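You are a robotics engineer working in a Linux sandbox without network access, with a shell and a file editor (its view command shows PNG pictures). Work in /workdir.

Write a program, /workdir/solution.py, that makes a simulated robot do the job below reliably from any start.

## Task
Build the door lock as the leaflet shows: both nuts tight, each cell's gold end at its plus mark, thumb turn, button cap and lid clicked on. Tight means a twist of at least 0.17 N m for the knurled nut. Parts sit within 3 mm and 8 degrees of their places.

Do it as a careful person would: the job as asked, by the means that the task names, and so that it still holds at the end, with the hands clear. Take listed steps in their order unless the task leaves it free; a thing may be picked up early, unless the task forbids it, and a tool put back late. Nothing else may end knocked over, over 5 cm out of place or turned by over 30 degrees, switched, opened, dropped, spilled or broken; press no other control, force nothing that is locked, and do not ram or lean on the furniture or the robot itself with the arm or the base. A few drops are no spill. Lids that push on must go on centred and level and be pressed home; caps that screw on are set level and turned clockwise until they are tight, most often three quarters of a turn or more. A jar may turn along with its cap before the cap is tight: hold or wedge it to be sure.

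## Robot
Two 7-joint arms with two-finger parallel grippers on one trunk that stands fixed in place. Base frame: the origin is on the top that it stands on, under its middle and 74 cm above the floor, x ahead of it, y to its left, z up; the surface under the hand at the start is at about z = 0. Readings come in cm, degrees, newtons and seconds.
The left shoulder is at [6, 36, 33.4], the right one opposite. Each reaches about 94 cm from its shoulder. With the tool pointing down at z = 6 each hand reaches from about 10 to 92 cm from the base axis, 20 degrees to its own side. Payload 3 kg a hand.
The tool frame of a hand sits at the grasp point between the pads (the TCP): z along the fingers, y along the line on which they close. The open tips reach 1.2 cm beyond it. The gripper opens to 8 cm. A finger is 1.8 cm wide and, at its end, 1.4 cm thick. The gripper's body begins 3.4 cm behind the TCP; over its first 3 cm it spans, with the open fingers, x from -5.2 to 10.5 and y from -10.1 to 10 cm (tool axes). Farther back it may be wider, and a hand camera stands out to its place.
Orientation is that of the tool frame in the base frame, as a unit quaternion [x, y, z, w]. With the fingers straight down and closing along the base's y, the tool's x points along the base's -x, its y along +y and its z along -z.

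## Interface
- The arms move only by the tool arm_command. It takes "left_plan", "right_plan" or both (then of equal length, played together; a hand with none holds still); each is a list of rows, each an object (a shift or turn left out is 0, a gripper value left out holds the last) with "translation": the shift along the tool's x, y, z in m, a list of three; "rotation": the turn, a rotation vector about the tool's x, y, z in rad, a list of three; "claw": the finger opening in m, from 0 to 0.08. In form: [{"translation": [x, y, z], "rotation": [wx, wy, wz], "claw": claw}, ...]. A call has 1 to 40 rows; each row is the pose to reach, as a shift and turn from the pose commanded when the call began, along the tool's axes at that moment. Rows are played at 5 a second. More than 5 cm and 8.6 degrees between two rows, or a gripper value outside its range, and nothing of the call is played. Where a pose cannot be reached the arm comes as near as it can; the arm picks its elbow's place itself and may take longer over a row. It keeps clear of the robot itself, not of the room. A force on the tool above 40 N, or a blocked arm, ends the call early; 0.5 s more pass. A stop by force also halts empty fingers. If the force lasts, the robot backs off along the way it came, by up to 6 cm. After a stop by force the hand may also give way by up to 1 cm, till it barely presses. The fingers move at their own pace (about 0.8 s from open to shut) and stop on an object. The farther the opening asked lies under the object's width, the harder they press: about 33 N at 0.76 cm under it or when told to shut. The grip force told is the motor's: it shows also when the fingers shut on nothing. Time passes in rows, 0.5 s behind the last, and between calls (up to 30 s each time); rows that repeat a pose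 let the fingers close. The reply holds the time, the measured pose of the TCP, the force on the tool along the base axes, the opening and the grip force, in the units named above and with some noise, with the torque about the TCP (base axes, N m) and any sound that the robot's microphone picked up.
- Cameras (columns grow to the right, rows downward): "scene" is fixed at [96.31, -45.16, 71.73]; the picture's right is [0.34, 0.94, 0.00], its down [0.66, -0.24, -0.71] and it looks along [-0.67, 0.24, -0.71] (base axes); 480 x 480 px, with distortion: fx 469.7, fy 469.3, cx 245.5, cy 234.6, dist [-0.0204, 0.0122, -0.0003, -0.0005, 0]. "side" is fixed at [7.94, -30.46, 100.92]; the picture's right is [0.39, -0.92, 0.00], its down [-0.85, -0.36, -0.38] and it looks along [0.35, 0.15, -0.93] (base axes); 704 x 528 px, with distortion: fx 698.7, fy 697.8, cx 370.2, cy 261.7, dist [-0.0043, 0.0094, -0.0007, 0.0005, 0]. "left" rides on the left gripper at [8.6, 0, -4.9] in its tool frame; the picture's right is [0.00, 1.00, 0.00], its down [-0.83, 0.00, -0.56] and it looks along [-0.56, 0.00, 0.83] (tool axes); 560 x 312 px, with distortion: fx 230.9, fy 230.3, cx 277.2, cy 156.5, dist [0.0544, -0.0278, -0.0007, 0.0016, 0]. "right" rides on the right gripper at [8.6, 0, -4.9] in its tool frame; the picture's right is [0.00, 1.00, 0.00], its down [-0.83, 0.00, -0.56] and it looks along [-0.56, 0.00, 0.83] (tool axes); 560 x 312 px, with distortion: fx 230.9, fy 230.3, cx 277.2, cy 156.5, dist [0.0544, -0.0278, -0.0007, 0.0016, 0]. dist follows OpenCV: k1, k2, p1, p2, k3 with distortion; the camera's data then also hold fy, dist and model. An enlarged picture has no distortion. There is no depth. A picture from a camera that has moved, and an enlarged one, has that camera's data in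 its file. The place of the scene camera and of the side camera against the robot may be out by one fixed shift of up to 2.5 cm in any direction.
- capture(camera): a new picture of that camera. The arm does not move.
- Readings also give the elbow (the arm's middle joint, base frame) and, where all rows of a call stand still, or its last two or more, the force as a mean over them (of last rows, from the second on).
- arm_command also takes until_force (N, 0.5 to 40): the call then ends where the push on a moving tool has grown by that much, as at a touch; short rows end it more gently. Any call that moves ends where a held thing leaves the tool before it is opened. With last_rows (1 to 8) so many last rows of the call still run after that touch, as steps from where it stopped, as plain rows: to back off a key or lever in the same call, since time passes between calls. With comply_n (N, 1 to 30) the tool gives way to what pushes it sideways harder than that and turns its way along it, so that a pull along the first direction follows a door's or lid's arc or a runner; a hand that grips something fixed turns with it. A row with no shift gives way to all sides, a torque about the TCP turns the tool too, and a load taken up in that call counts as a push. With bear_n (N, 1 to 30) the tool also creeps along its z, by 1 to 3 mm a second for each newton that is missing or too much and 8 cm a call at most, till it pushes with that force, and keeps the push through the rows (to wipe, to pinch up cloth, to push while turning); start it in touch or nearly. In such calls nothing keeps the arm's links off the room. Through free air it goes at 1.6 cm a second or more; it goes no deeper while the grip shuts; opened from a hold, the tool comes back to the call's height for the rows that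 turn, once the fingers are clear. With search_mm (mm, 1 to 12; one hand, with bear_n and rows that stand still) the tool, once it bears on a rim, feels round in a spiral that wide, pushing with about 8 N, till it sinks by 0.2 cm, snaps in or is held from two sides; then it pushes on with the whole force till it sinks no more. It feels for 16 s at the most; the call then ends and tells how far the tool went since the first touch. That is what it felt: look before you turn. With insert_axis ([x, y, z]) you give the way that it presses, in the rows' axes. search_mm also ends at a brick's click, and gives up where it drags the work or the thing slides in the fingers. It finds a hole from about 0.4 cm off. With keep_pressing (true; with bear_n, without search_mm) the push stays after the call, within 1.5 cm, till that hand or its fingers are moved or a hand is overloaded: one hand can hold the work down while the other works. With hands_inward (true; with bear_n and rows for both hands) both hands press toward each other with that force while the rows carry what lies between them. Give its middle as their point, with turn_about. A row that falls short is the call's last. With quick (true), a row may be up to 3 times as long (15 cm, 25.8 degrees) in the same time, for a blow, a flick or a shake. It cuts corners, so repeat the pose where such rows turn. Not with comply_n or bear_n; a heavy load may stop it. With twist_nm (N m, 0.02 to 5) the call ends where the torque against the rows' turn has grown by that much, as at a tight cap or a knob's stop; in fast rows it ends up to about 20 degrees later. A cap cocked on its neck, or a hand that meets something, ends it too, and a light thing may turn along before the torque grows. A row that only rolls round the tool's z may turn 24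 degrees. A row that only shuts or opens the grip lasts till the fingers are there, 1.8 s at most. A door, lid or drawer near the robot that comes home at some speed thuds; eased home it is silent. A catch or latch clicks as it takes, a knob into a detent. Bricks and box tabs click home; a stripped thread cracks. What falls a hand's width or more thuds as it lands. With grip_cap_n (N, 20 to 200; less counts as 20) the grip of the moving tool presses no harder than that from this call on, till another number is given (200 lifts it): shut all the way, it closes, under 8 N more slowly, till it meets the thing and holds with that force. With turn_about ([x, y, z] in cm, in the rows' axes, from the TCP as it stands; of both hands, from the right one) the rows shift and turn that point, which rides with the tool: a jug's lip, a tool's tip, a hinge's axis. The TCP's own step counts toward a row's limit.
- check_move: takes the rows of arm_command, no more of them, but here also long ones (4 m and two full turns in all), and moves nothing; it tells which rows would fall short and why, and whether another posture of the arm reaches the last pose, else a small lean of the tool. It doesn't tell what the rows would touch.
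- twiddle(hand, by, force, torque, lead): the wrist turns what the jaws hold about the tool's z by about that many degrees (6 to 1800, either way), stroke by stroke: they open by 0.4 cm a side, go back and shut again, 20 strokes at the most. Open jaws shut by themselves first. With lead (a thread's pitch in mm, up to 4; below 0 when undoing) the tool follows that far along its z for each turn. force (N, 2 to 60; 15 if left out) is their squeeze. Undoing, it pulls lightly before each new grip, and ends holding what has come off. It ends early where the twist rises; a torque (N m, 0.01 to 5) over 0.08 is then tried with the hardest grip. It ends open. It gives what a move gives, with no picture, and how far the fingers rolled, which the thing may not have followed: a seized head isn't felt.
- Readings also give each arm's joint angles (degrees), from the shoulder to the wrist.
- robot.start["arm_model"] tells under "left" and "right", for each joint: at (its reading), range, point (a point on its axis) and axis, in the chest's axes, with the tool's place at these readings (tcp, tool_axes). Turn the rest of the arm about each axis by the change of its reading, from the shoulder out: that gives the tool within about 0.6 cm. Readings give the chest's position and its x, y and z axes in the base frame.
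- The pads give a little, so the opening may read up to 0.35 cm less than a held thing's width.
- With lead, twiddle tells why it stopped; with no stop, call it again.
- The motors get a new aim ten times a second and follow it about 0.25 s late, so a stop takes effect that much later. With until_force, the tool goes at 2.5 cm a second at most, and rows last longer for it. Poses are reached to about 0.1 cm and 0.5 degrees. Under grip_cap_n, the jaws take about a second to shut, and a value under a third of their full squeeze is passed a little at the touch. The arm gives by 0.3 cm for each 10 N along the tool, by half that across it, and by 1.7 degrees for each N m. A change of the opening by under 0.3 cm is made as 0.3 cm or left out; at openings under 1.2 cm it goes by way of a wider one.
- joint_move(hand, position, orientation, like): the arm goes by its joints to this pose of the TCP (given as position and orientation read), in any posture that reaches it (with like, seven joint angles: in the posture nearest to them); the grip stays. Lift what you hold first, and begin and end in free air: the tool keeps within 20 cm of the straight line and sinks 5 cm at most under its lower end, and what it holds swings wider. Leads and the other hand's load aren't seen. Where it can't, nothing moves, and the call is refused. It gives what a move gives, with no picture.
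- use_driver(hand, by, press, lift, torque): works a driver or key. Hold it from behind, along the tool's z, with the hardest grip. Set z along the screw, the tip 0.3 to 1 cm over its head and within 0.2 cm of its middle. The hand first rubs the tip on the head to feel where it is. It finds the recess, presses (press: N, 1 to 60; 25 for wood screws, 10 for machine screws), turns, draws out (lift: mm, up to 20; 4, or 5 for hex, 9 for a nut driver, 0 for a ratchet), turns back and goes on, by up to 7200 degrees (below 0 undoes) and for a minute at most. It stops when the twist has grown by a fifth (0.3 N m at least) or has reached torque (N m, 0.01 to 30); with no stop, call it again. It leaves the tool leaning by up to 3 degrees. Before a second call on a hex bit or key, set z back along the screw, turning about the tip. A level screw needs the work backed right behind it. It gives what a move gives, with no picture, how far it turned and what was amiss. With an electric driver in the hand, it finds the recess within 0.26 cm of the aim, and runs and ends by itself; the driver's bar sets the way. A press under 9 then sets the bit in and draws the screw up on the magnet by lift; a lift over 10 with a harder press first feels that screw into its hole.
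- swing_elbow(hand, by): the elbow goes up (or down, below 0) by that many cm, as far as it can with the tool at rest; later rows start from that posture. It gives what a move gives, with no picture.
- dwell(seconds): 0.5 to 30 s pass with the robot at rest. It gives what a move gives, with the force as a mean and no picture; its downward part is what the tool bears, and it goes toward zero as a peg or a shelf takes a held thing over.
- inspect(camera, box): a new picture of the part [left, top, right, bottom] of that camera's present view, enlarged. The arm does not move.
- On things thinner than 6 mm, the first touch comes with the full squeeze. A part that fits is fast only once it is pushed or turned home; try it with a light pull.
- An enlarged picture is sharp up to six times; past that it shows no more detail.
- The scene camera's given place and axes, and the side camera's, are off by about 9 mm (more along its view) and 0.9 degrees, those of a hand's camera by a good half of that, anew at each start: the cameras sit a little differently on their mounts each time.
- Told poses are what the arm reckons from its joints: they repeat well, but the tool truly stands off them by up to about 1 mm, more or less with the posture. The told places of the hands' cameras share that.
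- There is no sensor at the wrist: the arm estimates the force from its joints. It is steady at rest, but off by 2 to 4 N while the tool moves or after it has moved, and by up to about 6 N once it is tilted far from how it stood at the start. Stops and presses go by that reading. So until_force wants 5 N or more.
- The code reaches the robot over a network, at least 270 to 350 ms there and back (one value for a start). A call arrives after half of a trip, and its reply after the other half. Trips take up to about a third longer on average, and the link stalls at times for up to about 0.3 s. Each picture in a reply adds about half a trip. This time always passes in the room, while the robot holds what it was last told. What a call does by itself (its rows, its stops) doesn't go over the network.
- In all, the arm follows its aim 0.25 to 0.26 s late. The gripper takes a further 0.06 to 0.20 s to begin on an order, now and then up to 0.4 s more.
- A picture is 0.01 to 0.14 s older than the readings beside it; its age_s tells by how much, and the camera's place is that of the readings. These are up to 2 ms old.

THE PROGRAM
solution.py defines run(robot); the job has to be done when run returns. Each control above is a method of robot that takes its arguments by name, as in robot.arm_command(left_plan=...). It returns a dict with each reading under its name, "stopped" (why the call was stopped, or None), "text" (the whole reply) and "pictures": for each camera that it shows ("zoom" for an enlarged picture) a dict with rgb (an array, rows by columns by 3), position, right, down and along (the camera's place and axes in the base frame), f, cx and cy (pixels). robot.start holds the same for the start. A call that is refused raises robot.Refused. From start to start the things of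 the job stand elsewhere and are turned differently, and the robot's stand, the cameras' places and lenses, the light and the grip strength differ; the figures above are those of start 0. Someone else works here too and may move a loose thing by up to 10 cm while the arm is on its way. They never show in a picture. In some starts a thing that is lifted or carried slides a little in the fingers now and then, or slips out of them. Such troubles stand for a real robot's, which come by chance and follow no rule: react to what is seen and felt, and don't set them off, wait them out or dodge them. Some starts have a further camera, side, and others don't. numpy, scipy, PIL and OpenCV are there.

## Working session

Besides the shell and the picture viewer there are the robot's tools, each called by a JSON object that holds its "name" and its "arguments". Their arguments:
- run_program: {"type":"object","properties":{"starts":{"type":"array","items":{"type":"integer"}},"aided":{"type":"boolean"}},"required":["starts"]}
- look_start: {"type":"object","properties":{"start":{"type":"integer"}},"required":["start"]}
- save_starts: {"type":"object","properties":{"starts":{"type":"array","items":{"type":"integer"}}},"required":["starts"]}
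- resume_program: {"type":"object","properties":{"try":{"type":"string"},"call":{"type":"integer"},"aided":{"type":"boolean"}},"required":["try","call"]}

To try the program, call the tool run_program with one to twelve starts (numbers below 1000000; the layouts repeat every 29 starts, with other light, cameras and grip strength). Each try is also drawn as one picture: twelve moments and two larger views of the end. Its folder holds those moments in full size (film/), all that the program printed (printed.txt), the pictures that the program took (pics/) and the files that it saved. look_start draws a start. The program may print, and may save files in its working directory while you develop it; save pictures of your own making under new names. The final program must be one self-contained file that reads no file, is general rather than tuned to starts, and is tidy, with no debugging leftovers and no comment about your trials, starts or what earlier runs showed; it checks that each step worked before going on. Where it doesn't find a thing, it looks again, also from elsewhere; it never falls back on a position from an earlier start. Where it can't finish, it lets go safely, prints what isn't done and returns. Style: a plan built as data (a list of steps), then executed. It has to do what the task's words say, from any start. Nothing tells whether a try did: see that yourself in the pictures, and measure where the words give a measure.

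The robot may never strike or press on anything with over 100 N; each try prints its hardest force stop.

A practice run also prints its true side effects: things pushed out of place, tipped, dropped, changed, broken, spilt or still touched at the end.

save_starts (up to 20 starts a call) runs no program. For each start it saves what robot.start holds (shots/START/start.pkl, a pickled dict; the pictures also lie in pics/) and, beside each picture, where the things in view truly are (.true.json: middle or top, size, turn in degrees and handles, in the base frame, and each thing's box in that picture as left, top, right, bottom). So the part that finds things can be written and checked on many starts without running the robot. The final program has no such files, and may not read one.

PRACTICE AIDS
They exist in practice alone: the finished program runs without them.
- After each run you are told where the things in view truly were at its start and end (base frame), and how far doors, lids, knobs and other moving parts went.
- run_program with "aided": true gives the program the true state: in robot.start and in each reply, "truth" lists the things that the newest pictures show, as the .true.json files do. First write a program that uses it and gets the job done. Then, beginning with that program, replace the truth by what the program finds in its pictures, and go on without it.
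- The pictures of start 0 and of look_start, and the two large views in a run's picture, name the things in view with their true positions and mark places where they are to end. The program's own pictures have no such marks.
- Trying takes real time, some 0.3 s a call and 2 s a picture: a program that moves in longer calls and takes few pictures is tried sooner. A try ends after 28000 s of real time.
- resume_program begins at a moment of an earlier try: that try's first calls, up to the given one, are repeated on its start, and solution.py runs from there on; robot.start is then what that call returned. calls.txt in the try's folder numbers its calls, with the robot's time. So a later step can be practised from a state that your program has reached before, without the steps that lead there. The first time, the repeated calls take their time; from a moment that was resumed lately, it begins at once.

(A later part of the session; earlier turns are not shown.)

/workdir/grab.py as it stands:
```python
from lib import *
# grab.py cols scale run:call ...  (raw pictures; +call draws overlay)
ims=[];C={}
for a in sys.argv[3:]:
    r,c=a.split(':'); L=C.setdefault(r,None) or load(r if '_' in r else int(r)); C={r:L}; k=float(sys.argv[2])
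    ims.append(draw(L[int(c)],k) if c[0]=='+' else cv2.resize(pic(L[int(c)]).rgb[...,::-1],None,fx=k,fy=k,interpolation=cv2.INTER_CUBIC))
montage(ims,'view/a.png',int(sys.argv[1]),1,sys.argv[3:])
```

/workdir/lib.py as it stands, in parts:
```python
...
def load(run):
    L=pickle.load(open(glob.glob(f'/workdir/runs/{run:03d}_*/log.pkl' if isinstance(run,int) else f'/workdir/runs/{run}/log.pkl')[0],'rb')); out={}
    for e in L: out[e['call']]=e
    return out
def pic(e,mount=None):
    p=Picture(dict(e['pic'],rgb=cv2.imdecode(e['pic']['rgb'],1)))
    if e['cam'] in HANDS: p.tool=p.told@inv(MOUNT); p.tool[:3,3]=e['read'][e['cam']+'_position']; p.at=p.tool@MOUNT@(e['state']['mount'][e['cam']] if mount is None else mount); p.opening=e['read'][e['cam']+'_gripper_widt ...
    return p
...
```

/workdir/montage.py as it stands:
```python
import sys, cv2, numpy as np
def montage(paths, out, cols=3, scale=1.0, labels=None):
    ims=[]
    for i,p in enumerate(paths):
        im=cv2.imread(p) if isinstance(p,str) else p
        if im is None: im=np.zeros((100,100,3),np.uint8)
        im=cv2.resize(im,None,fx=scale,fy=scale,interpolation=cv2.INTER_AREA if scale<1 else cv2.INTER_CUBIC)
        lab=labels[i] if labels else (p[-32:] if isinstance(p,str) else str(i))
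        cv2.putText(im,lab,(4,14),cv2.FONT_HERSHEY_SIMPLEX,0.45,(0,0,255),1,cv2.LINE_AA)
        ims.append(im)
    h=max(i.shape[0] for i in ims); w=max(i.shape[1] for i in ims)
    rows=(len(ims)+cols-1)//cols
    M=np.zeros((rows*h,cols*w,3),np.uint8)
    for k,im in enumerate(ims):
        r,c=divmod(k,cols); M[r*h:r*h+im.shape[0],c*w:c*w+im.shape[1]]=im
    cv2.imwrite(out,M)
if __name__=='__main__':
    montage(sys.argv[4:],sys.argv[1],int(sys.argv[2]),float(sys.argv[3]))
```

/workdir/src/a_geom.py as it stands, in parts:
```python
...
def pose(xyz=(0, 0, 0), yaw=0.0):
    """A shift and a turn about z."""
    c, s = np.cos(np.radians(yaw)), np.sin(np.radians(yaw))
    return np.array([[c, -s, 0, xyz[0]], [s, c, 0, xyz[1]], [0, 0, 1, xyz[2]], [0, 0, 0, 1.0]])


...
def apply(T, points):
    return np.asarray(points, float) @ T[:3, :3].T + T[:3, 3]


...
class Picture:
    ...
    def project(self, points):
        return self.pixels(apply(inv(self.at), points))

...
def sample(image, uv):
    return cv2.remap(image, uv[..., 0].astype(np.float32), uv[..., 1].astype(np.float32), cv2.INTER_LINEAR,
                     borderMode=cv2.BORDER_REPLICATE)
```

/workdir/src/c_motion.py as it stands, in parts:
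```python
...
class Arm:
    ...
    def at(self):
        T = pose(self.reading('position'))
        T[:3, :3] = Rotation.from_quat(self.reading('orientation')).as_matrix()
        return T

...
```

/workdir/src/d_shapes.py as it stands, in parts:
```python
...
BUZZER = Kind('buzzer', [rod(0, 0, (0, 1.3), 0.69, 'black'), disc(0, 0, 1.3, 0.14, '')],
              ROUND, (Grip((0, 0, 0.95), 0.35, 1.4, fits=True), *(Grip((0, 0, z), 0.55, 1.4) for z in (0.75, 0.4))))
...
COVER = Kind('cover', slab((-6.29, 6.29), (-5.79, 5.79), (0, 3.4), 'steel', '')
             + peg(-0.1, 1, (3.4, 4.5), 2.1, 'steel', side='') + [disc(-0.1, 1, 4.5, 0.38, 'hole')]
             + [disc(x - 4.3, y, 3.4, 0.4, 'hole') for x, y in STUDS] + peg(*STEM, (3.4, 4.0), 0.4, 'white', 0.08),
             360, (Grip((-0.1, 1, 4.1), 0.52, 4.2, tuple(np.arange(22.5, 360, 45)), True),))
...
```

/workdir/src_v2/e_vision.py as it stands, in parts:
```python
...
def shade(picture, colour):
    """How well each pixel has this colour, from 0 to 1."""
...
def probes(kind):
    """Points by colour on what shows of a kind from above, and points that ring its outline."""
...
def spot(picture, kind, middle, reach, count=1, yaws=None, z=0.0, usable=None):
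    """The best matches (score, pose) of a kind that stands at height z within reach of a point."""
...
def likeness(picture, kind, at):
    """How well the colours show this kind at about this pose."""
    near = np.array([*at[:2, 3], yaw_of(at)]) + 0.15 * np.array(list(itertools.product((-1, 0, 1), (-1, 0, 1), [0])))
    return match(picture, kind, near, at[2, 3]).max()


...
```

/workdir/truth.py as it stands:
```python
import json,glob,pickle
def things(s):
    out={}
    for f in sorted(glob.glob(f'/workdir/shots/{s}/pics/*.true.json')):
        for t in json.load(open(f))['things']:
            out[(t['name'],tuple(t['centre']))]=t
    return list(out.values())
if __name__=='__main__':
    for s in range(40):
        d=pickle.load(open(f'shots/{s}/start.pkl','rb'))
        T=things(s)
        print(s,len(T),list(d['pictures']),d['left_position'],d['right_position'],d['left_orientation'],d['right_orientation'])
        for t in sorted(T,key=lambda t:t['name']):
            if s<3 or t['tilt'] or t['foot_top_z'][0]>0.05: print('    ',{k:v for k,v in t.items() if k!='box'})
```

{"name": "run_program", "arguments": {"starts": [4,6,7,8], "aided": true}}

```text
start 4: the program ran to its end; ended at 476 s after 326 calls; force stops 0; side effects: dl cover is still touched; picture: runs/021_start4/film.png
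truly, at the start (base frame, cm): dead bolt middle [19.5, -25.3, 0.7], turned 77.0 degrees; round buzzer middle [32.1, -28.9, 0.7], turned 165.0 degrees; worm motor middle [12.2, 4.1, 0.9], turned -170.0 degrees; large gear middle [21.3, 6.4, 0.8], turned -167.0 degrees; small gear middle [19.5, -0.7, 0.8], turned 171.0 degrees; circuit board middle [14.2, -5.3, 0.8], turned -35.0 degrees; lock cover middle [57.8, -45.5, 2.3], turned -67.0 degrees; teal cell middle [15.1, 13.9, 0.7], turned 26.0 degrees; teal cell middle [30.8, -1.8, 0.7], turned 101.0 degrees; teal cell middle [33.1, 11.5, 0.7], turned -91.0 degrees; teal cell middle [42.0, 3.6, 0.7], turned 23.0 degrees; knurled nut middle [41.7, -30.1, 0.7], turned -23.0 degrees; knurled nut middle [43.8, -25.4, 0.7], turned -99.0 degrees; thumb turn middle [56.2, -25.6, 1.1], turned 17.0 degrees; red button cap middle [55.1, -11.4, 0.6], turned -105.0 degrees; battery lid middle [45.2, -8.4, 1.6], turned 73.0 degrees
truly, at the end (base frame, cm): dead bolt middle [19.5, -25.3, 0.7], turned 77.0 degrees; round buzzer middle [32.1, -28.9, 0.7], turned 165.0 degrees; worm motor middle [12.2, 4.1, 0.9], turned -170.0 degrees; large gear middle [21.3, 6.4, 0.8], turned -167.0 degrees; small gear middle [19.5, -0.7, 0.8], turned 171.0 degrees; circuit board middle [14.2, -5.3, 0.8], turned -35.0 degrees; lock cover middle [57.5, -45.5, 2.3], turned -67.0 degrees; teal cell middle [15.1, 13.9, 0.7], turned 26.0 degrees; teal cell middle [30.8, -1.8, 0.7], turned 101.0 degrees; teal cell middle [33.1, 11.5, 0.7], turned -91.0 degrees; teal cell middle [42.0, 3.6, 0.7], turned 23.0 degrees; knurled nut middle [41.7, -30.1, 0.7], turned -23.0 degrees; knurled nut middle [24.9, 15.5, 0.7], turned 4.0 degrees; thumb turn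 middle [56.2, -25.6, 1.1], turned 17.0 degrees; red button cap middle [48.9, -39.8, 0.6], turned 66.0 degrees; battery lid middle [45.2, -8.4, 1.6], turned 73.0 degrees
CRASH Traceback (most recent call last):
  File "solution.py", line 1952, in run
    try: tumble(b,kind)
         ~~~~~~^^^^^^^^
  File "solution.py", line 1961, in tumble
    thing=b.bench.loose(kind)[0]; real=tilt_of
          ~~~~~~~~~~~~~~~~~~~^^^
IndexError: list index out of range

start 6: the program ran to its end; ended at 305 s after 185 calls; force stops 0; side effects: none; picture: runs/021_start6/film.png
truly, at the start (base frame, cm): dead bolt middle [33.0, -37.6, 0.7], turned 109.0 degrees; round buzzer middle [27.4, -24.6, 0.7], turned 161.0 degrees; worm motor middle [5.8, -17.6, 0.9], turned -109.0 degrees; large gear middle [16.1, -5.9, 0.8], turned 121.0 degrees; small gear middle [20.7, 14.3, 0.8], turned -140.0 degrees; circuit board middle [10.0, -9.9, 0.8], turned -119.0 degrees; lock cover middle [58.2, -32.4, 2.3], turned -133.0 degrees; teal cell middle [22.6, 7.5, 1.2], turned -33.0 degrees; teal cell middle [37.9, 7.3, 0.7], turned 79.0 degrees; teal cell middle [52.8, -7.5, 0.7], turned -138.0 degrees; teal cell middle [36.2, -5.9, 0.7], turned 13.0 degrees; knurled nut middle [42.8, -27.1, 0.7], turned -75.0 degrees; knurled nut middle [39.3, -32.4, 0.7], turned 115.0 degrees; thumb turn middle [51.2, -18.4, 1.1], turned -3.0 degrees; red button cap middle [61.0, -16.5, 0.6], turned 24.0 degrees; battery lid middle [41.6, -1.0, 1.6], turned 129.0 degrees
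truly, at the end (base frame, cm): 
CRASH arm.picture(); t=truth_of(b,thing); trace('RESULT',kind.name,t['centre'],t['yaw'],t.get('tilt',0))
                     ~~~~~~~~^^^^^^^^^
  File "solution.py", line 1958, in truth_of
    return min(c,key=lambda t:norm(np.array(t['centre'][:2])-thing.xy))
ValueError: min() iterable argument is empty

start 7: the program ran to its end; ended at 905 s after 429 calls; force stops 0; side effects: none; picture: runs/021_start7/film.png
truly, at the start (base frame, cm): dead bolt middle [38.8, -33.8, 0.7], turned -28.0 degrees; round buzzer middle [52.3, -20.9, 0.7], turned -135.0 degrees; worm motor middle [18.2, 17.3, 0.9], turned -96.0 degrees; large gear middle [22.4, -26.3, 0.8], turned -3.0 degrees; small gear middle [16.6, -19.5, 0.8], turned -60.0 degrees; circuit board middle [18.8, 7.9, 0.8], turned 44.0 degrees; lock cover middle [71.1, -28.1, 2.3], turned -157.0 degrees; teal cell middle [27.6, 12.7, 0.7], turned -16.0 degrees; teal cell middle [22.0, 2.8, 0.7], turned 167.0 degrees; teal cell middle [35.7, 1.1, 1.2], turned -39.0 degrees; teal cell middle [38.9, 7.7, 0.7], turned -153.0 degrees; knurled nut middle [47.3, -30.5, 0.7], turned -26.0 degrees; knurled nut middle [52.6, -33.0, 0.7], turned -25.0 degrees; thumb turn middle [48.7, -23.6, 1.1], turned 66.0 degrees; red button cap middle [47.1, -14.9, 0.6], turned 132.0 degrees; battery lid middle [44.3, -8.4, 1.6], turned 50.0 degrees
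truly, at the end (base frame, cm): dead bolt middle [52.4, -54.7, 0.7], turned 45.0 degrees; round buzzer middle [48.8, -37.6, 0.7], turned 148.0 degrees; worm motor middle [34.9, -39.4, 0.9], turned 12.0 degrees; large gear middle [22.2, -26.4, 0.8], turned -10.0 degrees; small gear middle [16.5, -19.6, 0.8], turned -51.0 degrees; circuit board middle [55.1, -14.2, 0.8], turned 135.0 degrees; lock cover middle [71.1, -28.1, 2.3], turned -157.0 degrees; teal cell middle [27.6, 12.7, 0.7], turned -16.0 degrees; teal cell middle [22.0, 2.8, 0.7], turned 167.0 degrees; teal cell middle [35.7, 1.1, 1.2], turned -39.0 degrees; teal cell middle [38.9, 7.7, 0.7], turned -153.0 degrees; knurled nut middle [47.3, -30.5, 0.7], turned -26.0 degrees; knurled nut middle [42.7, -47.8, 1.0], turned 90.0 degrees; thumb turn middle [30.8, -37.5, 1.0], turned -138.0 degrees; red button cap middle [50.9, -44.1, 0.9], turned -58.0 degrees; battery lid middle [44.3, -8.4, 1.6], turned 50.0 degrees

start 8: the program ran to its end; ended at 1015 s after 528 calls; force stops 1, the hardest at 40 N; side effects: none; picture: runs/021_start8/film.png
truly, at the start (base frame, cm): dead bolt middle [36.0, 4.2, 0.7], turned -16.0 degrees; round buzzer middle [24.2, 2.6, 0.7], turned -96.0 degrees; worm motor middle [26.0, 36.2, 0.9], turned -33.0 degrees; large gear middle [51.2, 46.1, 0.8], turned 149.0 degrees; small gear middle [39.8, 37.0, 0.8], turned 121.0 degrees; circuit board middle [70.8, 37.2, 0.8], turned 158.0 degrees; lock cover middle [19.1, 18.9, 2.3], turned -157.0 degrees; teal cell middle [56.3, 43.0, 0.7], turned 149.0 degrees; teal cell middle [63.9, 21.5, 0.7], turned 122.0 degrees; teal cell middle [48.4, 37.7, 0.7], turned -133.0 degrees; teal cell middle [59.7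, 16.5, 0.7], turned 19.0 degrees; knurled nut middle [28.9, 7.8, 0.7], turned -87.0 degrees; knurled nut middle [25.5, -10.3, 0.7], turned 136.0 degrees; thumb turn middle [28.3, -1.3, 1.1], turned 120.0 degrees; red button cap middle [52.0, 8.1, 0.6], turned -104.0 degrees; battery lid middle [48.2, 13.9, 1.6], turned -136.0 degrees
truly, at the end (base frame, cm): 
CRASH arm.picture(); t=truth_of(b,thing); trace('RESULT',kind.name,t['centre'],t['yaw'],t.get('tilt',0))
                     ~~~~~~~~^^^^^^^^^
  File "solution.py", line 1958, in truth_of
    return min(c,key=lambda t:norm(np.array(t['centre'][:2])-thing.xy))
ValueError: min() iterable argument is empty
```

```bash
cd /workdir; for s in 4 6 7 8; do echo "--- $s"; grep -E "== tip|RESULT|FAILED|no plan|trouble|>>|grip|set down" runs/021_start$s/trace.txt | cut -c1-170; done
```

```text
--- 4
91:    !! trouble: no hand can look there
98:    !! trouble: no hand can look there
100:    !! trouble: joint_move was refused: it found no way there; nothing moved
135:    !! trouble: no hand can look there
200:    !! trouble: no hand can look there
208:    !! trouble: no hand can look there
217:    !! trouble: joint_move was refused: it found no way there; nothing moved
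256: == tip nut 0 right 2.40 -24.00 56.00 80.00 0.01 [41.94 -39.75]
269: grip [0.02 0.01 -0.00 -0.04 -0.35 0.19] 2.05 2.40 [37.10]
274:    !! trouble: the hand met something
274: FAILED nut the hand met something
283: set down [-0.05 0.02 -0.13] [0.20 -1.10 -0.30]
285: == tip button cap 0 right 1.90 -24.00 56.00 80.00 0.17 [44.06 -37.62]
298: grip [0.06 -0.02 0.00 -0.06 0.00 0.14] 1.78 1.90 [37.00]
306: set down [0.07 -0.00 0.89] [-1.80 1.20 2.50]
309: RESULT button cap [48.9, -39.8, 0.6] 66.00 0
321: == tip button cap 1 right 1.90 -24.00 56.00 80.00 0.17 [44.06 -37.62]
324:    !! trouble: the hand met something
324: FAILED button cap the hand met something
--- 6
122:    !! trouble: no hand can look there
136:    !! trouble: no hand can look there
146: == tip nut 0 right 2.40 -24.00 56.00 80.00 0.01 [39.86 -46.09]
154: grip [-0.01 -0.06 -0.01 -0.12 0.02 -0.09] 1.95 2.40 [32.30]
160: set down [0.07 0.04 0.26] [1.80 0.00 2.70]
163: RESULT nut [40.8, -46.1, 1.0] 90.00 90
172: == tip nut 1 right 2.40 0.00 56.00 146.00 0.09 [39.86 -46.09]
176: grip 1.95 2.40
182: set down [-0.04 0.02 -0.08] [1.60 -0.80 1.80]
    arm.picture(); t=truth_of(b,thing); trace('RESULT',kind.name,t['centre'],t['yaw'],t.get('tilt',0))
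--- 7
67: == tip nut 0 right 2.40 -24.00 56.00 80.00 0.01 [41.90 -48.25]
75: grip [-0.03 -0.03 -0.03 -0.04 -0.05 -0.01] 2.10 2.40 [27.00]
80: set down [0.01 -0.03 0.31] [-0.90 -2.00 7.90]
83: RESULT nut [42.7, -47.8, 1.0] 90.00 90
95: == tip nut 1 right 2.40 -15.00 56.00 161.00 0.27 [41.90 -48.25]
99:    !! trouble: joint_move was refused: it found no way there; nothing moved
98: FAILED nut joint_move was refused: it found no way there; nothing moved
98: == tip button cap 0 right 1.90 -24.00 56.00 80.00 0.17 [50.39 -44.01]
108: grip [-0.02 -0.05 0.00 -0.06 -0.01 -0.11] 1.79 1.90 [26.40]
114: set down [0.05 -0.01 0.06] [-1.30 -1.00 4.90]
116:    !! trouble: the right hand did not get where it was sent
116: FAILED button cap the right hand did not get where it was sent
116: == tip buzzer 0 right 1.40 -24.00 56.00 80.00 0.46 [48.27 -37.65]
125: grip [0.00 0.05 -0.01 -0.02 -0.02 -0.11] 1.30 1.40 [26.80]
131: set down [-0.04 -0.00 -0.08] [-2.20 -2.00 4.40]
134: RESULT buzzer [49.4, -37.6, 0.7] 90.00 90
146: == tip buzzer 1 right 1.40 -15.00 56.00 161.00 0.18 [48.27 -37.65]
150: grip 1.26 1.40
157: set down [0.00 0.00 0.01] [0.50 0.00 3.50]
160: RESULT buzzer [48.8, -37.6, 0.7] 148.00 180
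172: == tip bolt 0 left 2.00 -24.00 64.00 88.00 0.00 [37.66 -39.77]
184: grip [-0.01 -0.00 -0.05 -0.03 0.11 -0.25] 1.96 2.00 [27.00]
192: set down [0.04 -0.03 0.01] [6.40 1.90 6.20]
195: RESULT bolt [38.1, -39.2, 3.2] 135.00 90
209: == tip bolt 1 right 2.00 -0.00 64.00 154.00 0.00 [52.51 -54.62]
217: grip 1.98 2.00
224: set down [0.00 -0.11 0.06] [0.50 -0.10 4.60]
227: RESULT bolt [52.4, -54.7, 0.7] 45.00 180
240: == tip motor 0 right 1.80 -15.00 56.00 71.00 0.00 [33.42 -39.77]
249: grip [0.00 -0.00 0.01 -0.06 0.20 -0.18] 1.74 1.80 [27.30]
258: set down [0.07 0.01 0.33] [-1.30 -1.40 3.00]
261: RESULT motor [34.9, -39.8, 2.5] 0.00 90
275: == tip motor 1 right 1.80 15.00 60.00 135.00 0.07 [33.42 -39.77]
283: grip 1.80 1.80
288: set down [0.05 0.04 0.31] [-0.80 -0.70 3.50]
291: RESULT motor [35.8, -39.7, 0.9] 0.00 180
305: == tip large gear 0 left 1.70 40.00 -28.00 68.00 0.00 [27.05 -33.41]
314: grip [-0.01 -0.02 -0.07 0.03 -0.18 -0.16] 2.72 1.70 [27.20]
315:    !! trouble: the fingers did not get it right
315: FAILED large gear the fingers did not get it right
315: == tip small gear 0 left 1.30 40.00 -28.00 68.00 0.02 [56.75 -29.16]
324: grip [-0.02 0.00 -0.04 0.13 -0.04 -0.05] 1.72 1.30 [26.60]
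325:    !! trouble: the fingers did not get it right
325: FAILED small gear the fingers did not get it right
325: == tip board 0 left 1.90 -24.00 60.00 84.01 0.18 [33.42 -39.77]
335: grip [-0.03 0.02 -0.04 -0.23 0.03 -0.09] 1.82 1.90 [27.30]
342: set down [0.12 -0.03 1.61] [5.50 3.80 3.90]
345: RESULT board [34.9, -36.7, 0.9] -27.00 175
357: == tip board 1 left 5.00 0.00 -4.00 179.01 -0.00 [54.63 -14.31]
361: grip 4.92 5.00
368: set down [0.05 -0.05 0.45] [-1.20 -1.70 0.80]
371: RESULT board [55.1, -14.2, 0.8] 135.00 180
380: == tip thumb turn 0 right 3.40 -24.00 56.00 80.00 0.00 [29.17 -35.53]
396: grip [-0.01 -0.01 0.02 0.03 0.08 -0.09] 3.34 3.40 [26.70]
402: set down [-0.03 0.01 -0.12] [0.40 -1.90 3.60]
405: RESULT thumb turn [30.8, -37.5, 1.0] -138.00 122
422: == tip thumb turn 1 right 3.40 15.00 56.00 163.00 0.23 [29.17 -35.53]
428:    !! trouble: joint_move was refused: it found no way there; nothing moved
427: FAILED thumb turn joint_move was refused: it found no way there; nothing moved
427: no plan lid 0
--- 8
121:    !! trouble: no hand can look there
139: == tip lid 0 left 3.40 -24.00 64.00 88.00 0.00 [59.17 65.67]
148: grip [-0.04 -0.04 -0.16 -0.06 0.17 -0.04] 3.15 3.40 [28.40]
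155: set down [-0.03 0.03 -0.12] [-0.10 -1.20 -0.80]
158: RESULT lid [60.6, 64.6, 3.3] 45.00 90
171: == tip lid 1 left 3.40 -24.00 56.00 170.00 0.90 [59.17 65.67]
174:    !! trouble: the hand met something
174: FAILED lid the hand met something
174: == tip thumb turn 0 left 0.90 -24.00 56.00 80.00 0.00 [40.10 46.55]
184: grip [0.06 0.01 -0.17 0.08 -0.13 -0.10] 0.84 0.90 [28.30]
192: set down [-0.03 0.08 0.15] [-1.20 0.30 0.80]
195: RESULT thumb turn [40.1, 45.3, 1.1] 89.00 0
203: == tip thumb turn 1 left 0.90 -24.00 56.00 80.00 0.00 [40.10 46.55]
207: grip 0.84 0.90
208:    !! trouble: the left hand did not get where it was sent
208: FAILED thumb turn the left hand did not get where it was sent
210:    !! trouble: joint_move was refused: it found no way there; nothing moved
214: set down [-0.02 0.01 -0.08] [0.50 0.00 0.00]
216: == tip board 0 left 1.40 -24.00 64.00 87.99 0.00 [74.06 33.87]
227: grip [-0.02 0.06 -0.08 -0.11 0.01 -0.14] 1.35 1.40 [28.20]
235: set down [0.01 0.03 -0.05] [-3.90 -0.80 4.00]
238: RESULT board [73.9, 41.0, 0.8] 125.00 180
250: == tip board 1 left 5.00 -0.00 -0.00 180.00 0.00 [65.57 38.10]
254: grip 6.02 5.00
259: set down [0.03 0.06 -0.10] [-0.90 -0.60 -0.10]
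262: RESULT board [65.7, 38.0, 12.6] 136.00 179
270: == tip small gear 0 left 1.30 40.00 -24.00 64.00 0.00 [69.80 46.59]
278:    !! trouble: the hand met something
278: FAILED small gear the hand met something
278: == tip large gear 0 left 1.70 -24.00 60.00 84.00 0.02 [46.46 48.68]
286:    !! trouble: the hand met something
286: FAILED large gear the hand met something
286: == tip motor 0 left 5.00 40.00 -24.00 64.00 0.22 [71.92 48.71]
289:    >> arm_command thud None
294:    !! trouble: the hand met something
294: FAILED motor the hand met something
294: == tip bolt 0 left 2.00 -24.00 64.00 88.00 0.00 [63.43 52.95]
304:    >> arm_command None stopped in row 1 (left hand): the force on the tool passed its limit at 40 N (the readings are from after the stop); the commanded pose is now
304: grip [0.03 -0.03 0.00 -0.16 0.00 -0.22] 1.98 2.00 [28.50]
312: set down [0.06 -0.00 -0.05] [1.20 -0.10 1.50]
315: RESULT bolt [63.5, 52.1, 3.2] -180.00 90
329: == tip bolt 1 left 2.00 -15.00 56.00 161.00 0.00 [71.92 48.71]
333: grip 1.99 2.00
341: set down [0.01 -0.04 0.01] [-0.30 -1.40 0.70]
344: RESULT bolt [71.0, 49.0, 0.7] 137.00 180
356: == tip buzzer 0 left 1.40 -24.00 56.00 80.00 0.46 [40.10 46.55]
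365: grip [-0.00 0.03 0.04 0.12 0.03 0.24] 1.25 1.40 [28.20]
372: set down [-0.06 0.01 -0.09] [-2.00 -0.80 0.30]
375: RESULT buzzer [39.7, 47.6, 0.7] 175.00 90
384: == tip buzzer 1 left 1.40 -15.00 56.00 161.00 0.18 [40.10 46.55]
391: grip 1.25 1.40
402: set down [-0.02 -0.03 -0.03] [-1.10 -1.90 2.30]
405: RESULT buzzer [40.0, 47.2, 0.7] 167.00 180
414: == tip button cap 0 right 1.90 -24.00 56.00 80.00 0.17 [42.28 2.01]
426: grip [-0.01 -0.01 -0.02 0.13 0.10 0.02] 1.79 1.90 [28.10]
433: set down [0.05 -0.01 -0.11] [-0.40 -0.90 0.00]
436: RESULT button cap [41.6, 2.3, 0.9] 36.00 79
446: == tip button cap 1 left 1.90 30.00 -24.00 133.00 0.05 [76.17 40.23]
455: grip 1.77 1.90
462: set down [-0.01 0.05 -0.15] [-1.00 -0.40 -0.20]
465: RESULT button cap [76.0, 41.5, 0.6] 26.00 180
476: == tip nut 0 right 2.40 -24.00 56.00 80.00 0.01 [42.28 2.01]
488: grip [0.05 0.01 0.01 -0.14 -0.25 -0.06] 2.09 2.40 [28.10]
495: set down [0.06 -0.04 -0.13] [2.10 -2.10 -0.40]
498: RESULT nut [41.9, 2.9, 1.0] -132.00 90
508: == tip nut 1 left 2.40 30.00 -24.00 144.00 0.00 [25.32 -2.26]
517: grip 1.96 2.40
524: set down [-0.01 0.03 -0.08] [0.50 -0.10 -0.10]
    arm.picture(); t=truth_of(b,thing); trace('RESULT',kind.name,t['centre'],t['yaw'],t.get('tilt',0))
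```

```bash
cd /workdir && for a in 4:268:276 4:321:326 7:94:100 7:110:117 7:423:428 8:171:176 8:203:211 8:270:295; do IFS=: read s i j <<< "$a"; echo "--- $a"; awk -v i=$i -v j=$j '$1+0>=i && $1+0<=j' runs/021_start$s/calls.txt | cut -c1-230; done; head -3 runs/021_start4/calls.txt | cut -c1-300
```

```text
--- 4:268:276
268 349.6 s arm_command
269 351.0 s arm_command
270 353.0 s arm_command
271 355.8 s joint_move
272 358.6 s joint_move
273 358.9 s inspect
274 366.1 s arm_command
275 368.1 s arm_command
276 370.5 s joint_move
--- 4:321:326
321 462.2 s capture
322 469.4 s joint_move
323 470.6 s arm_command
324 475.8 s arm_command
--- 7:94:100
94 145.2 s joint_move
95 145.6 s capture
96 149.4 s joint_move
97 151.8 s joint_move
98 153.9 s joint_move
99 160.8 s joint_move
100 163.3 s joint_move
--- 7:110:117
110 182.3 s joint_move
111 185.3 s joint_move
112 185.7 s inspect
113 193.4 s arm_command
114 196.5 s arm_command
115 197.7 s arm_command
116 200.4 s arm_command
117 209.3 s joint_move
--- 7:423:428
423 894.9 s joint_move
424 897.2 s joint_move
425 900.1 s joint_move
426 902.5 s joint_move
427 904.5 s joint_move
--- 8:171:176
171 221.6 s capture
172 224.3 s joint_move
173 225.5 s arm_command
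174 230.3 s arm_command
175 232.7 s arm_command
176 234.9 s joint_move
--- 8:203:211
203 291.3 s capture
204 297.1 s joint_move
205 298.3 s arm_command
206 304.8 s arm_command
207 306.2 s arm_command
208 308.2 s arm_command
209 310.7 s joint_move
210 314.1 s joint_move
211 316.4 s joint_move
--- 8:270:295
270 443.2 s capture
271 450.2 s joint_move
272 451.7 s arm_command
273 451.9 s capture
274 452.4 s inspect
275 452.9 s inspect
276 458.9 s arm_command
277 459.2 s inspect
278 461.1 s arm_command
279 465.7 s arm_command
280 470.2 s joint_move
281 471.2 s arm_command
282 471.4 s capture
283 471.9 s inspect
284 477.1 s arm_command
285 477.4 s inspect
286 479.2 s arm_command
287 481.5 s arm_command
288 486.7 s joint_move
289 488.3 s arm_command
290 488.6 s capture
291 489.0 s inspect
292 495.4 s arm_command
293 495.7 s inspect
294 497.8 s arm_command
295 501.5 s arm_command
1 3.3 s joint_move
2 6.0 s joint_move
3 8.0 s joint_move
```

View /workdir/runs/021_start4/film.png

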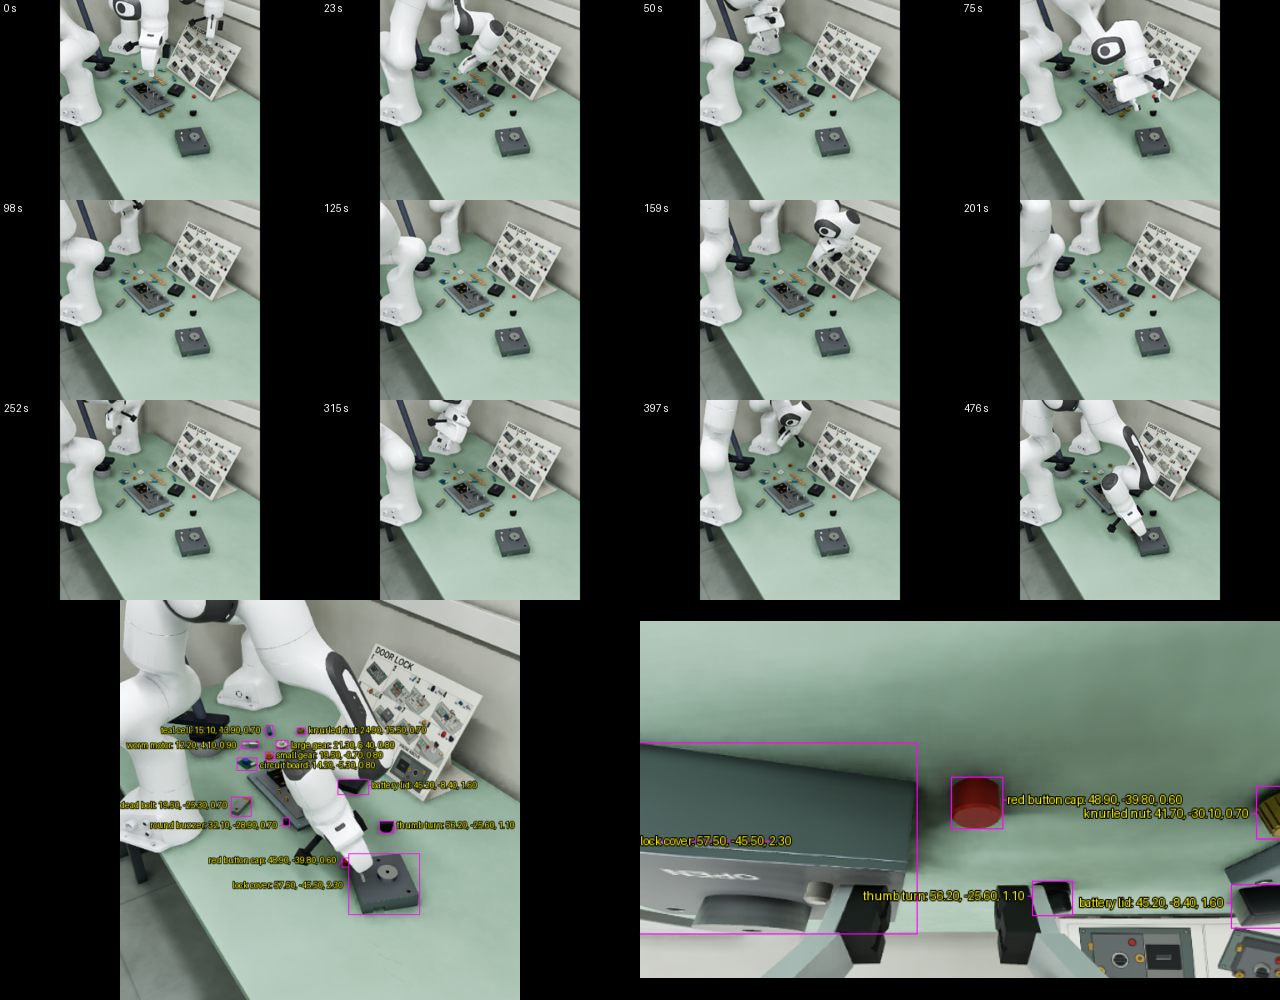

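```bash
cd /workdir && head -150 runs/021_start4/trace.txt | cut -c1-150 | grep -v "  hit" | head -120
```

```text
0: base [0.3, 0.38, 0.62, 0.91]
4: locate base [([-0.0, -0.3, 3.2], 0.79, 0.88), ([5.0, 9.2, -1.5], 0.1, 0.28)]
4: locate leaflet [([-0.7, 0.5, 0.1], 0.85, 0.74), ([15.6, 0.5, 0.0], 0.45, 0.5), ([8.4, 8.9, -3.2], 0.73, 0.45)]
4: leaflet [-0.67 26.48 0.00 0.00 0.00 0.12]
7: locate base [([2.2, -0.3, -0.4], 0.5, 0.51)]
10: calibrated left [-0.25 -0.02 1.54 0.05 -0.19 0.31] [32.92 -17.94 0.00] -44.93 -0.07 0.65 0.44 [-0.38 0.38 -0.38 0.00]
13: locate base [([0.0, -0.3, -0.3], 0.83, 0.78), ([3.6, -0.4, -0.3], 0.44, 0.46)]
16: calibrated left [-0.26 -0.01 1.56 0.02 -0.05 0.31] [31.35 -16.41 0.00] -44.88 -0.05 0.65 0.90 [0.75 -0.75 0.75 -0.75]
18: examine lid [45.19 -8.37 0.03] 72.83 0.73 0.79 True TRUE [-0.01 0.03 0.03] -0 tilt 0
19: examine bolt [19.59 -25.24 0.00] 77.49 0.57 0.68 True TRUE [0.09 0.06 -0.05] 0 tilt 0
20: examine cell [41.97 3.70 -0.00] 22.76 0.99 1.18 True TRUE [-0.03 0.10 -0.00] -0 tilt 0
21: examine cell [30.81 -1.80 0.00] 100.74 0.93 0.94 True TRUE [0.01 0.00 0.00] -0 tilt 0
22: examine cell [33.10 11.56 0.00] -91.15 0.92 0.85 True TRUE [0.00 0.06 0.00] -0 tilt 0
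23: examine large gear [50.62 1.07 0.00] 0.02 0.18 0.13 False FALSE [29.32 -5.33 0.00] 2 tilt 0
24: examine large gear [50.09 2.37 0.00] -0.70 0.19 0.13 False FALSE [28.79 -4.03 0.00] 1 tilt 0
25: examine large gear [54.33 -1.86 0.00] 1.97 0.18 0.13 False FALSE [33.03 -8.26 0.00] 4 tilt 0
26: examine nut [43.79 -25.29 -0.01] 2.55 0.93 1.12 True TRUE [-0.01 0.11 -0.01] -3 tilt 0
27: examine nut [37.10 -2.82 -0.00] 0.31 0.29 0.27 False FALSE [-6.70 22.58 -0.00] -6 tilt 0
28: examine nut [28.62 5.74 -0.00] -0.12 0.20 0.19 False FALSE [-15.18 31.14 -0.00] -6 tilt 0
35: locate base [([-0.0, 0.0, 0.0], 0.8, 0.77)]
38: calibrated right [0.49 0.28 0.78 0.04 0.05 -0.18] [31.30 -16.42 0.00] -44.92 -0.07 0.66 0.90 [0.75 -0.75 0.77 -0.75]
40: examine rack [32.82 1.80 -0.01] 135.14 0.79 0.92 True 
41: examine large gear [21.22 6.44 0.00] -0.45 0.85 1.00 True TRUE [-0.08 0.04 0.00] 2 tilt 0
42: examine small gear [19.48 -0.69 0.00] 0.99 0.91 0.96 True TRUE [-0.02 0.01 0.00] -5 tilt 0
43: station right [-15.00 0.00 0.70] 49.50
45: examine motor [13.30 4.23 0.00] -169.62 0.74 0.88 True TRUE [-0.01 -0.06 -0.05] 0 tilt 0
46: examine board [14.15 -5.37 0.02] -35.43 0.93 1.12 True TRUE [-0.05 -0.07 0.02] -0 tilt 0
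47: examine cell [15.09 13.83 -0.00] 25.79 0.96 1.15 True TRUE [-0.01 -0.07 -0.00] -0 tilt 0
49: station right [18.00 3.00 0.70] 56.90
51: examine thumb turn [56.27 -25.59 0.01] -163.14 0.96 1.08 True TRUE [0.07 0.01 0.01] -0 tilt 0
52: examine nut [41.73 -30.09 -0.00] -1.30 0.76 0.79 True TRUE [0.03 0.01 -0.00] 7 tilt 0
53: examine button cap [55.14 -11.43 0.00] -1.33 0.73 0.88 True TRUE [0.04 -0.03 0.00] -1 tilt 0
54: examine buzzer [50.86 -42.14 0.00] -0.91 0.37 0.44 False FALSE [18.76 -13.24 -0.05] -1 tilt 0
55: examine buzzer [50.86 -42.12 0.00] -0.54 0.30 0.35 False FALSE [18.76 -13.22 -0.05] -1 tilt 0
56: examine buzzer [50.86 -42.12 0.00] -1.38 0.35 0.40 False FALSE [18.76 -13.22 -0.05] -1 tilt 0
57: examine buzzer [54.44 -40.62 0.00] -0.77 0.16 0.19 False FALSE [22.34 -11.72 -0.05] -1 tilt 0
59: station right [-39.00 -6.00 0.70] 66.40
63: station right [45.00 -9.00 0.70] 74.50
65: examine buzzer [56.24 -40.11 -0.00] -0.11 0.16 0.05 False FALSE [24.14 -11.21 -0.05] -0 tilt 0
66: examine buzzer [57.31 -42.30 -0.00] 0.01 0.07 0.02 False FALSE [25.21 -13.40 -0.05] 0 tilt 0
68: station right [-9.00 12.00 0.70] 81.00
70: examine buzzer [3.63 -25.75 -0.00] 0.07 0.13 0.09 False FALSE [-28.47 3.15 -0.05] 0 tilt 0
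71: examine buzzer [4.18 -25.63 -0.00] 0.08 0.16 0.11 False FALSE [-27.92 3.27 -0.05] 0 tilt 0
72: examine buzzer [4.19 -25.62 -0.00] -0.12 0.16 0.11 False FALSE [-27.91 3.28 -0.05] -0 tilt 0
73: examine buzzer [4.20 -25.62 -0.00] 0.10 0.15 0.10 False FALSE [-27.90 3.28 -0.05] 0 tilt 0
74: station right [-6.00 21.00 0.70] 85.40
76: examine buzzer [30.78 -4.47 0.00] 0.08 0.16 0.14 False FALSE [-1.32 24.43 -0.05] 0 tilt 0
77: station right [-36.00 18.00 0.70] 90.80
79: examine buzzer [1.52 6.42 -0.00] -0.24 0.10 0.05 False FALSE [-30.58 35.32 -0.05] -0 tilt 0
80: examine buzzer [0.45 6.46 -0.00] -0.07 0.08 0.05 False FALSE [-31.65 35.36 -0.05] -0 tilt 0
81: examine buzzer [47.72 32.20 -0.00] 0.14 0.05 0.04 False FALSE [15.62 61.10 -0.05] 0 tilt 0
83: station right [-36.00 -12.00 0.70] 99.30
85: examine cover [3.41 23.87 0.00] -77.67 0.04 0.03 False FALSE [-54.39 69.37 -0.05] -11 tilt 0
87: station right [3.00 12.00 0.70] 106.00
89: examine nut [43.82 -25.31 -0.00] 2.80 0.83 0.48 True TRUE [0.02 0.09 -0.00] -3 tilt 0
90: examine buzzer [6.19 -25.35 -0.00] -0.13 0.14 0.11 False FALSE [-25.91 3.55 -0.05] -0 tilt 0
91: examine buzzer [6.27 -25.34 0.00] -0.12 0.18 0.14 False FALSE [-25.83 3.56 -0.05] -0 tilt 0
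91:    !! trouble: no hand can look there
93: station right [-30.00 -9.00 0.70] 112.60
95: examine buzzer [41.37 -10.78 0.00] 0.48 0.90 0.98 True FALSE [9.27 18.12 -0.05] 0 tilt 0
96: examine buzzer [41.37 -10.78 0.00] 0.82 0.90 0.98 True FALSE [9.27 18.12 -0.05] 1 tilt 0
97: examine buzzer [41.37 -10.78 0.00] 0.45 0.86 0.91 True FALSE [9.27 18.12 -0.05] 0 tilt 0
98: examine buzzer [41.37 -10.78 0.00] 0.97 0.95 1.02 True FALSE [9.27 18.12 -0.05] 1 tilt 0
98:    !! trouble: no hand can look there
100:    !! trouble: joint_move was refused: it found no way there; nothing moved
99: REFUSED joint_move joint_move was refused: it found no way there; nothing moved [-6.55 -12.97 67.72] [105.32 -70.75 1.17 137.08 19.61 66.39 14.35]
102: station right [-51.00 -27.00 0.70] 127.40
104: examine cover [-41.13 -3.29 -0.00] -45.00 0.17 0.10 False FALSE [-98.93 42.21 -0.05] 22 tilt 0
105: examine cover [-29.67 -14.52 -0.00] 148.30 0.02 0.01 False FALSE [-87.47 30.98 -0.05] -145 tilt 0
106: examine cover [-39.34 -1.50 -0.00] -45.00 0.19 0.14 False FALSE [-97.14 44.00 -0.05] 22 tilt 0
107: examine buzzer [16.40 -11.59 0.00] -0.02 0.24 0.28 False FALSE [-15.70 17.31 -0.05] -0 tilt 0
108: examine buzzer [16.37 -11.58 0.00] 0.08 0.24 0.28 False FALSE [-15.73 17.32 -0.05] 0 tilt 0
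109: examine buzzer [0.36 -25.78 -0.00] 0.56 0.11 0.06 False FALSE [-31.74 3.12 -0.05] 1 tilt 0
110: examine buzzer [-0.26 -25.90 -0.00] 0.26 0.11 0.06 False FALSE [-32.36 3.00 -0.05] 0 tilt 0
114: station right [-3.00 -12.00 0.70] 140.50
116: examine buzzer [50.50 -41.43 0.00] -0.03 0.28 0.34 False FALSE [18.40 -12.53 -0.05] -0 tilt 0
117: examine buzzer [50.61 -40.51 -0.00] -0.00 0.06 0.07 False FALSE [18.51 -11.61 -0.05] -0 tilt 0
118: examine buzzer [54.30 -38.99 -0.00] 0.01 0.04 0.04 False FALSE [22.20 -10.09 -0.05] 0 tilt 0
119: examine buzzer [52.15 -39.87 -0.00] -0.01 0.06 0.07 False FALSE [20.05 -10.97 -0.05] -0 tilt 0
121: station right [-24.00 9.00 0.70] 146.40
123: examine buzzer [48.86 30.78 -0.00] -0.11 0.30 0.26 False FALSE [16.76 59.68 -0.05] -0 tilt 0
124: examine buzzer [48.86 30.78 -0.00] -0.18 0.31 0.26 False FALSE [16.76 59.68 -0.05] -0 tilt 0
125: examine buzzer [48.86 30.78 -0.00] -0.03 0.30 0.26 False FALSE [16.76 59.68 -0.05] -0 tilt 0
127: station right [18.00 -3.00 0.70] 153.10
129: examine buzzer [50.92 -41.87 0.00] -0.33 0.33 0.39 False FALSE [18.82 -12.97 -0.05] -0 tilt 0
130: examine buzzer [60.35 -37.98 0.00] -0.36 0.32 0.36 False FALSE [28.25 -9.08 -0.05] -0 tilt 0
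131: examine buzzer [50.93 -41.88 0.00] -0.15 0.31 0.36 False FALSE [18.83 -12.98 -0.05] -0 tilt 0
132: examine buzzer [50.93 -41.88 0.00] -0.25 0.29 0.33 False FALSE [18.83 -12.98 -0.05] -0 tilt 0
133: station right [6.00 18.00 0.70] 158.40
135: examine buzzer [30.01 -3.55 0.00] -0.32 0.25 0.21 False FALSE [-2.09 25.35 -0.05] -0 tilt 0
```

```bash
cd /workdir && python grab.py 2 1.2 021_start4:50 021_start4:64 021_start4:115 021_start4:128 021_start4:17 021_start4:39; grep -E "cover|buzzer" runs/020_start4/trace.txt | head -8
```

```text
18:   hit buzzer 0.78
19: examine buzzer [42.01 -6.16 -0.00] 0.04 0.05 0.05 False FALSE [9.91 22.74 -0.05] 0 tilt 0
19:   hit buzzer 0.77
20: examine buzzer [41.49 -7.84 -0.00] 0.01 0.06 0.05 False FALSE [9.39 21.06 -0.05] 0 tilt 0
40:   hit cover 0.49
41: examine cover [37.06 10.32 0.00] -139.33 0.11 0.07 False FALSE [-20.74 55.82 -0.05] -72 tilt 0
47:   hit cover 0.50
48: examine cover [51.51 -41.46 0.00] 54.12 0.07 0.04 False FALSE [-6.29 4.04 -0.05] 121 tilt 0
```

View /workdir/view/a.png

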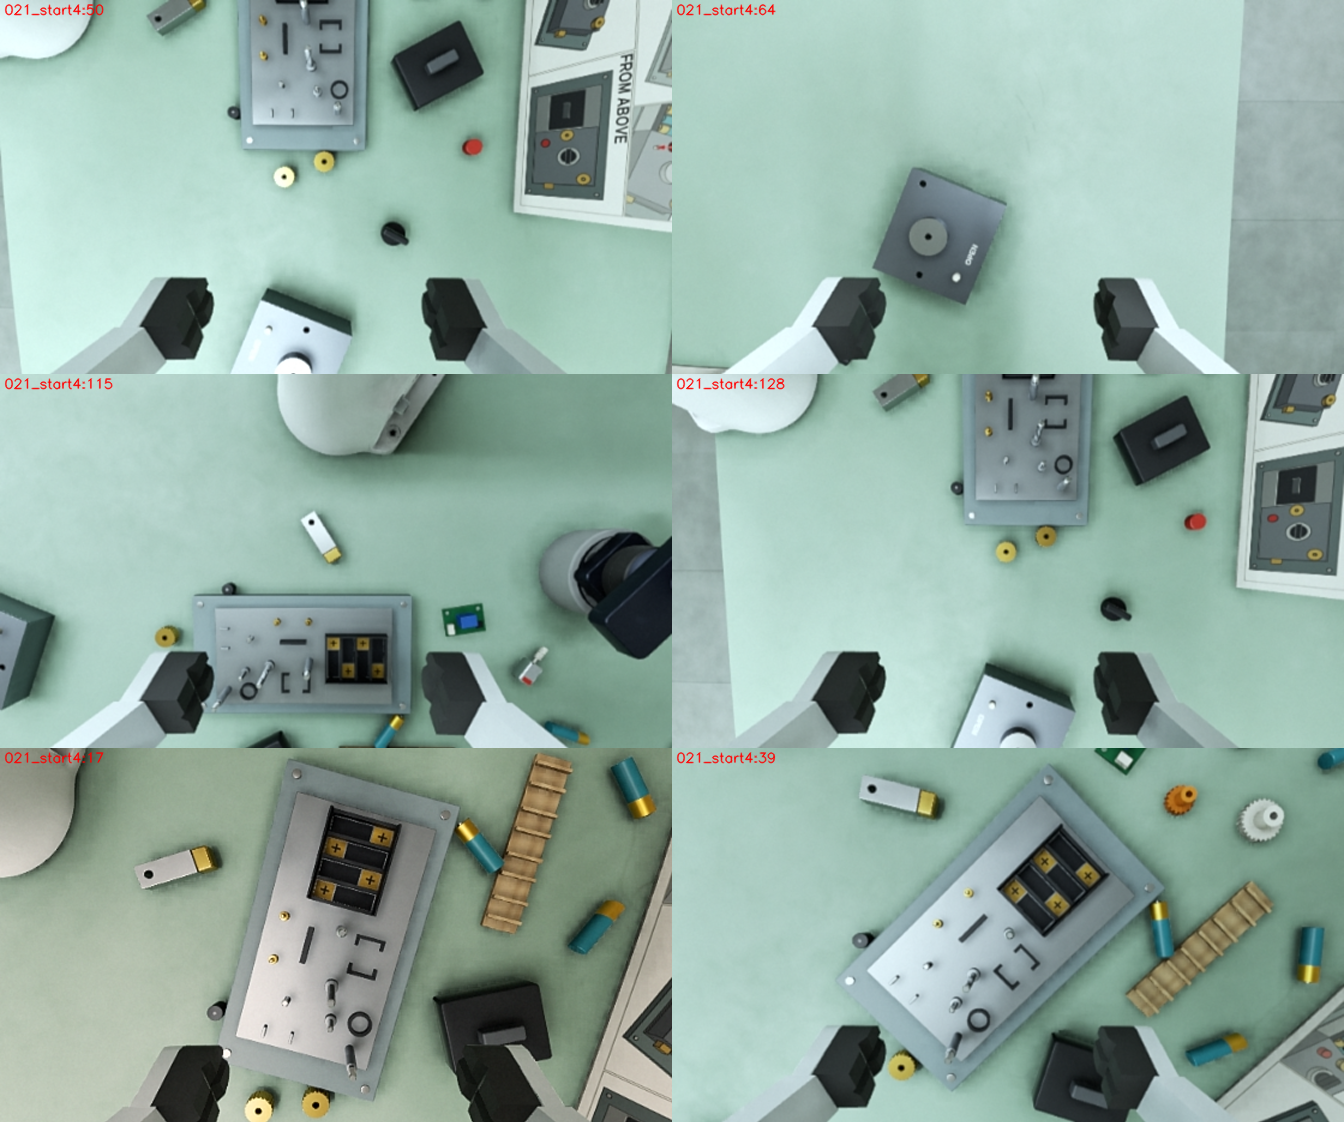

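```bash
cd /workdir && cat > t_y.py <<'E'
from lib import *
L=load('021_start4')
for c,k,T in [(64,COVER,pose((57.8,-45.5,0),-67)),*[(c,BUZZER,pose((32.1,-28.9,0))) for c in (17,39,50,115,128)]]:
    p=pic(L[c]); shade(p,'black'); inner,low,high=probes(k)
    print(c,k.name,round(likeness(p,k,T),2),[(round(s,2),a[:2,3].round(1).tolist()) for s,a in spot(p,k,p.at[:3,3],1.3*p.at[2,3],3)])
    for col,P in inner.items():
        uv=p.project(apply(T,P))[None]; print('   ',col,sample(shade(p,col),uv).mean().round(2),[np.percentile(sample(t,uv),[10,50,90]).round(2).tolist() for t in p.shades['tones']],sample(p.shades['table'],uv).mean().round(2))
    print('    ring',np.maximum(*[sample(p.shades['table'],p.project(apply(T,P))[None]) for P in (low,high)]).mean())
E
python t_y.py; ls runs; du -sh runs
```

```text
64 cover 0.41 [(0.42, [59.3, -29.0]), (0.41, [35.8, -56.7]), (0.41, [33.1, -55.7]), (0.39, [62.2, -25.9])]
    hole 0.99 [[-2.01, -1.71, -1.41], [-0.16, -0.12, -0.05], [-0.03, 0.1, 0.12]] 0.22
    steel 0.16 [[-0.84, -0.62, -0.37], [0.0, 0.03, 0.04], [0.06, 0.11, 0.13]] 0.64
    white 0.53 [[-0.11, 0.07, 0.15], [0.1, 0.11, 0.11], [0.04, 0.04, 0.04]] 0.5
    ring 1.0
17 buzzer 0.15 [(0.95, [52.3, 3.7]), (0.94, [51.8, 4.8]), (0.93, [52.0, 4.4]), (0.86, [41.2, -10.9])]
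    black 0.0 [[-0.42, -0.29, -0.26], [0.06, 0.09, 0.11], [0.09, 0.14, 0.15]] 0.13
    ring 0.86680824
39 buzzer 0.12 [(0.96, [42.4, -6.7]), (0.95, [43.0, -6.5]), (0.93, [41.6, -7.1]), (0.92, [44.3, -5.9])]
    black 0.0 [[-0.45, -0.39, -0.33], [0.04, 0.08, 0.1], [0.08, 0.12, 0.12]] 0.25
    ring 0.917317
50 buzzer 0.67 [(0.98, [51.0, -41.6]), (0.96, [51.3, 3.8]), (0.94, [52.0, -41.2]), (0.93, [53.0, -40.7])]
    black 0.51 [[-1.04, -0.89, -0.71], [-0.04, 0.01, 0.07], [0.03, 0.08, 0.12]] 0.68
    ring 0.9867025
115 buzzer 0.49 [(1.0, [50.5, -41.1]), (0.99, [51.1, -40.8]), (0.98, [55.4, -39.0]), (0.98, [51.9, -40.5])]
    black 0.29 [[-0.97, -0.73, -0.48], [-0.01, 0.03, 0.08], [0.05, 0.1, 0.12]] 0.57
    ring 0.9455038
128 buzzer 0.78 [(0.93, [50.8, -41.6]), (0.9, [59.6, -30.7]), (0.89, [59.8, -37.7]), (0.88, [51.3, -41.3])]
    black 0.66 [[-1.14, -0.99, -0.73], [-0.04, 0.01, 0.06], [0.03, 0.09, 0.12]] 0.67
    ring 0.99876577
003_start6
004_start6
005_start1
006_start1
007_start1
008_start1
009_start16
010_start16
011_start16
012_start0
012_start1
012_start16
012_start6
013_start0
013_start21
014_start1
014_start12
014_start16
014_start19
014_start2
014_start21
014_start28
014_start3
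014_start34
014_start4
014_start7
014_start8
015_start0
015_start1
015_start16
015_start2
015_start3
015_start5
016_start5
017_start1
018_start3
019_start0
020_start0
020_start1
020_start4
020_start6
021_start4
021_start6
021_start7
021_start8
2.0G	runs
```

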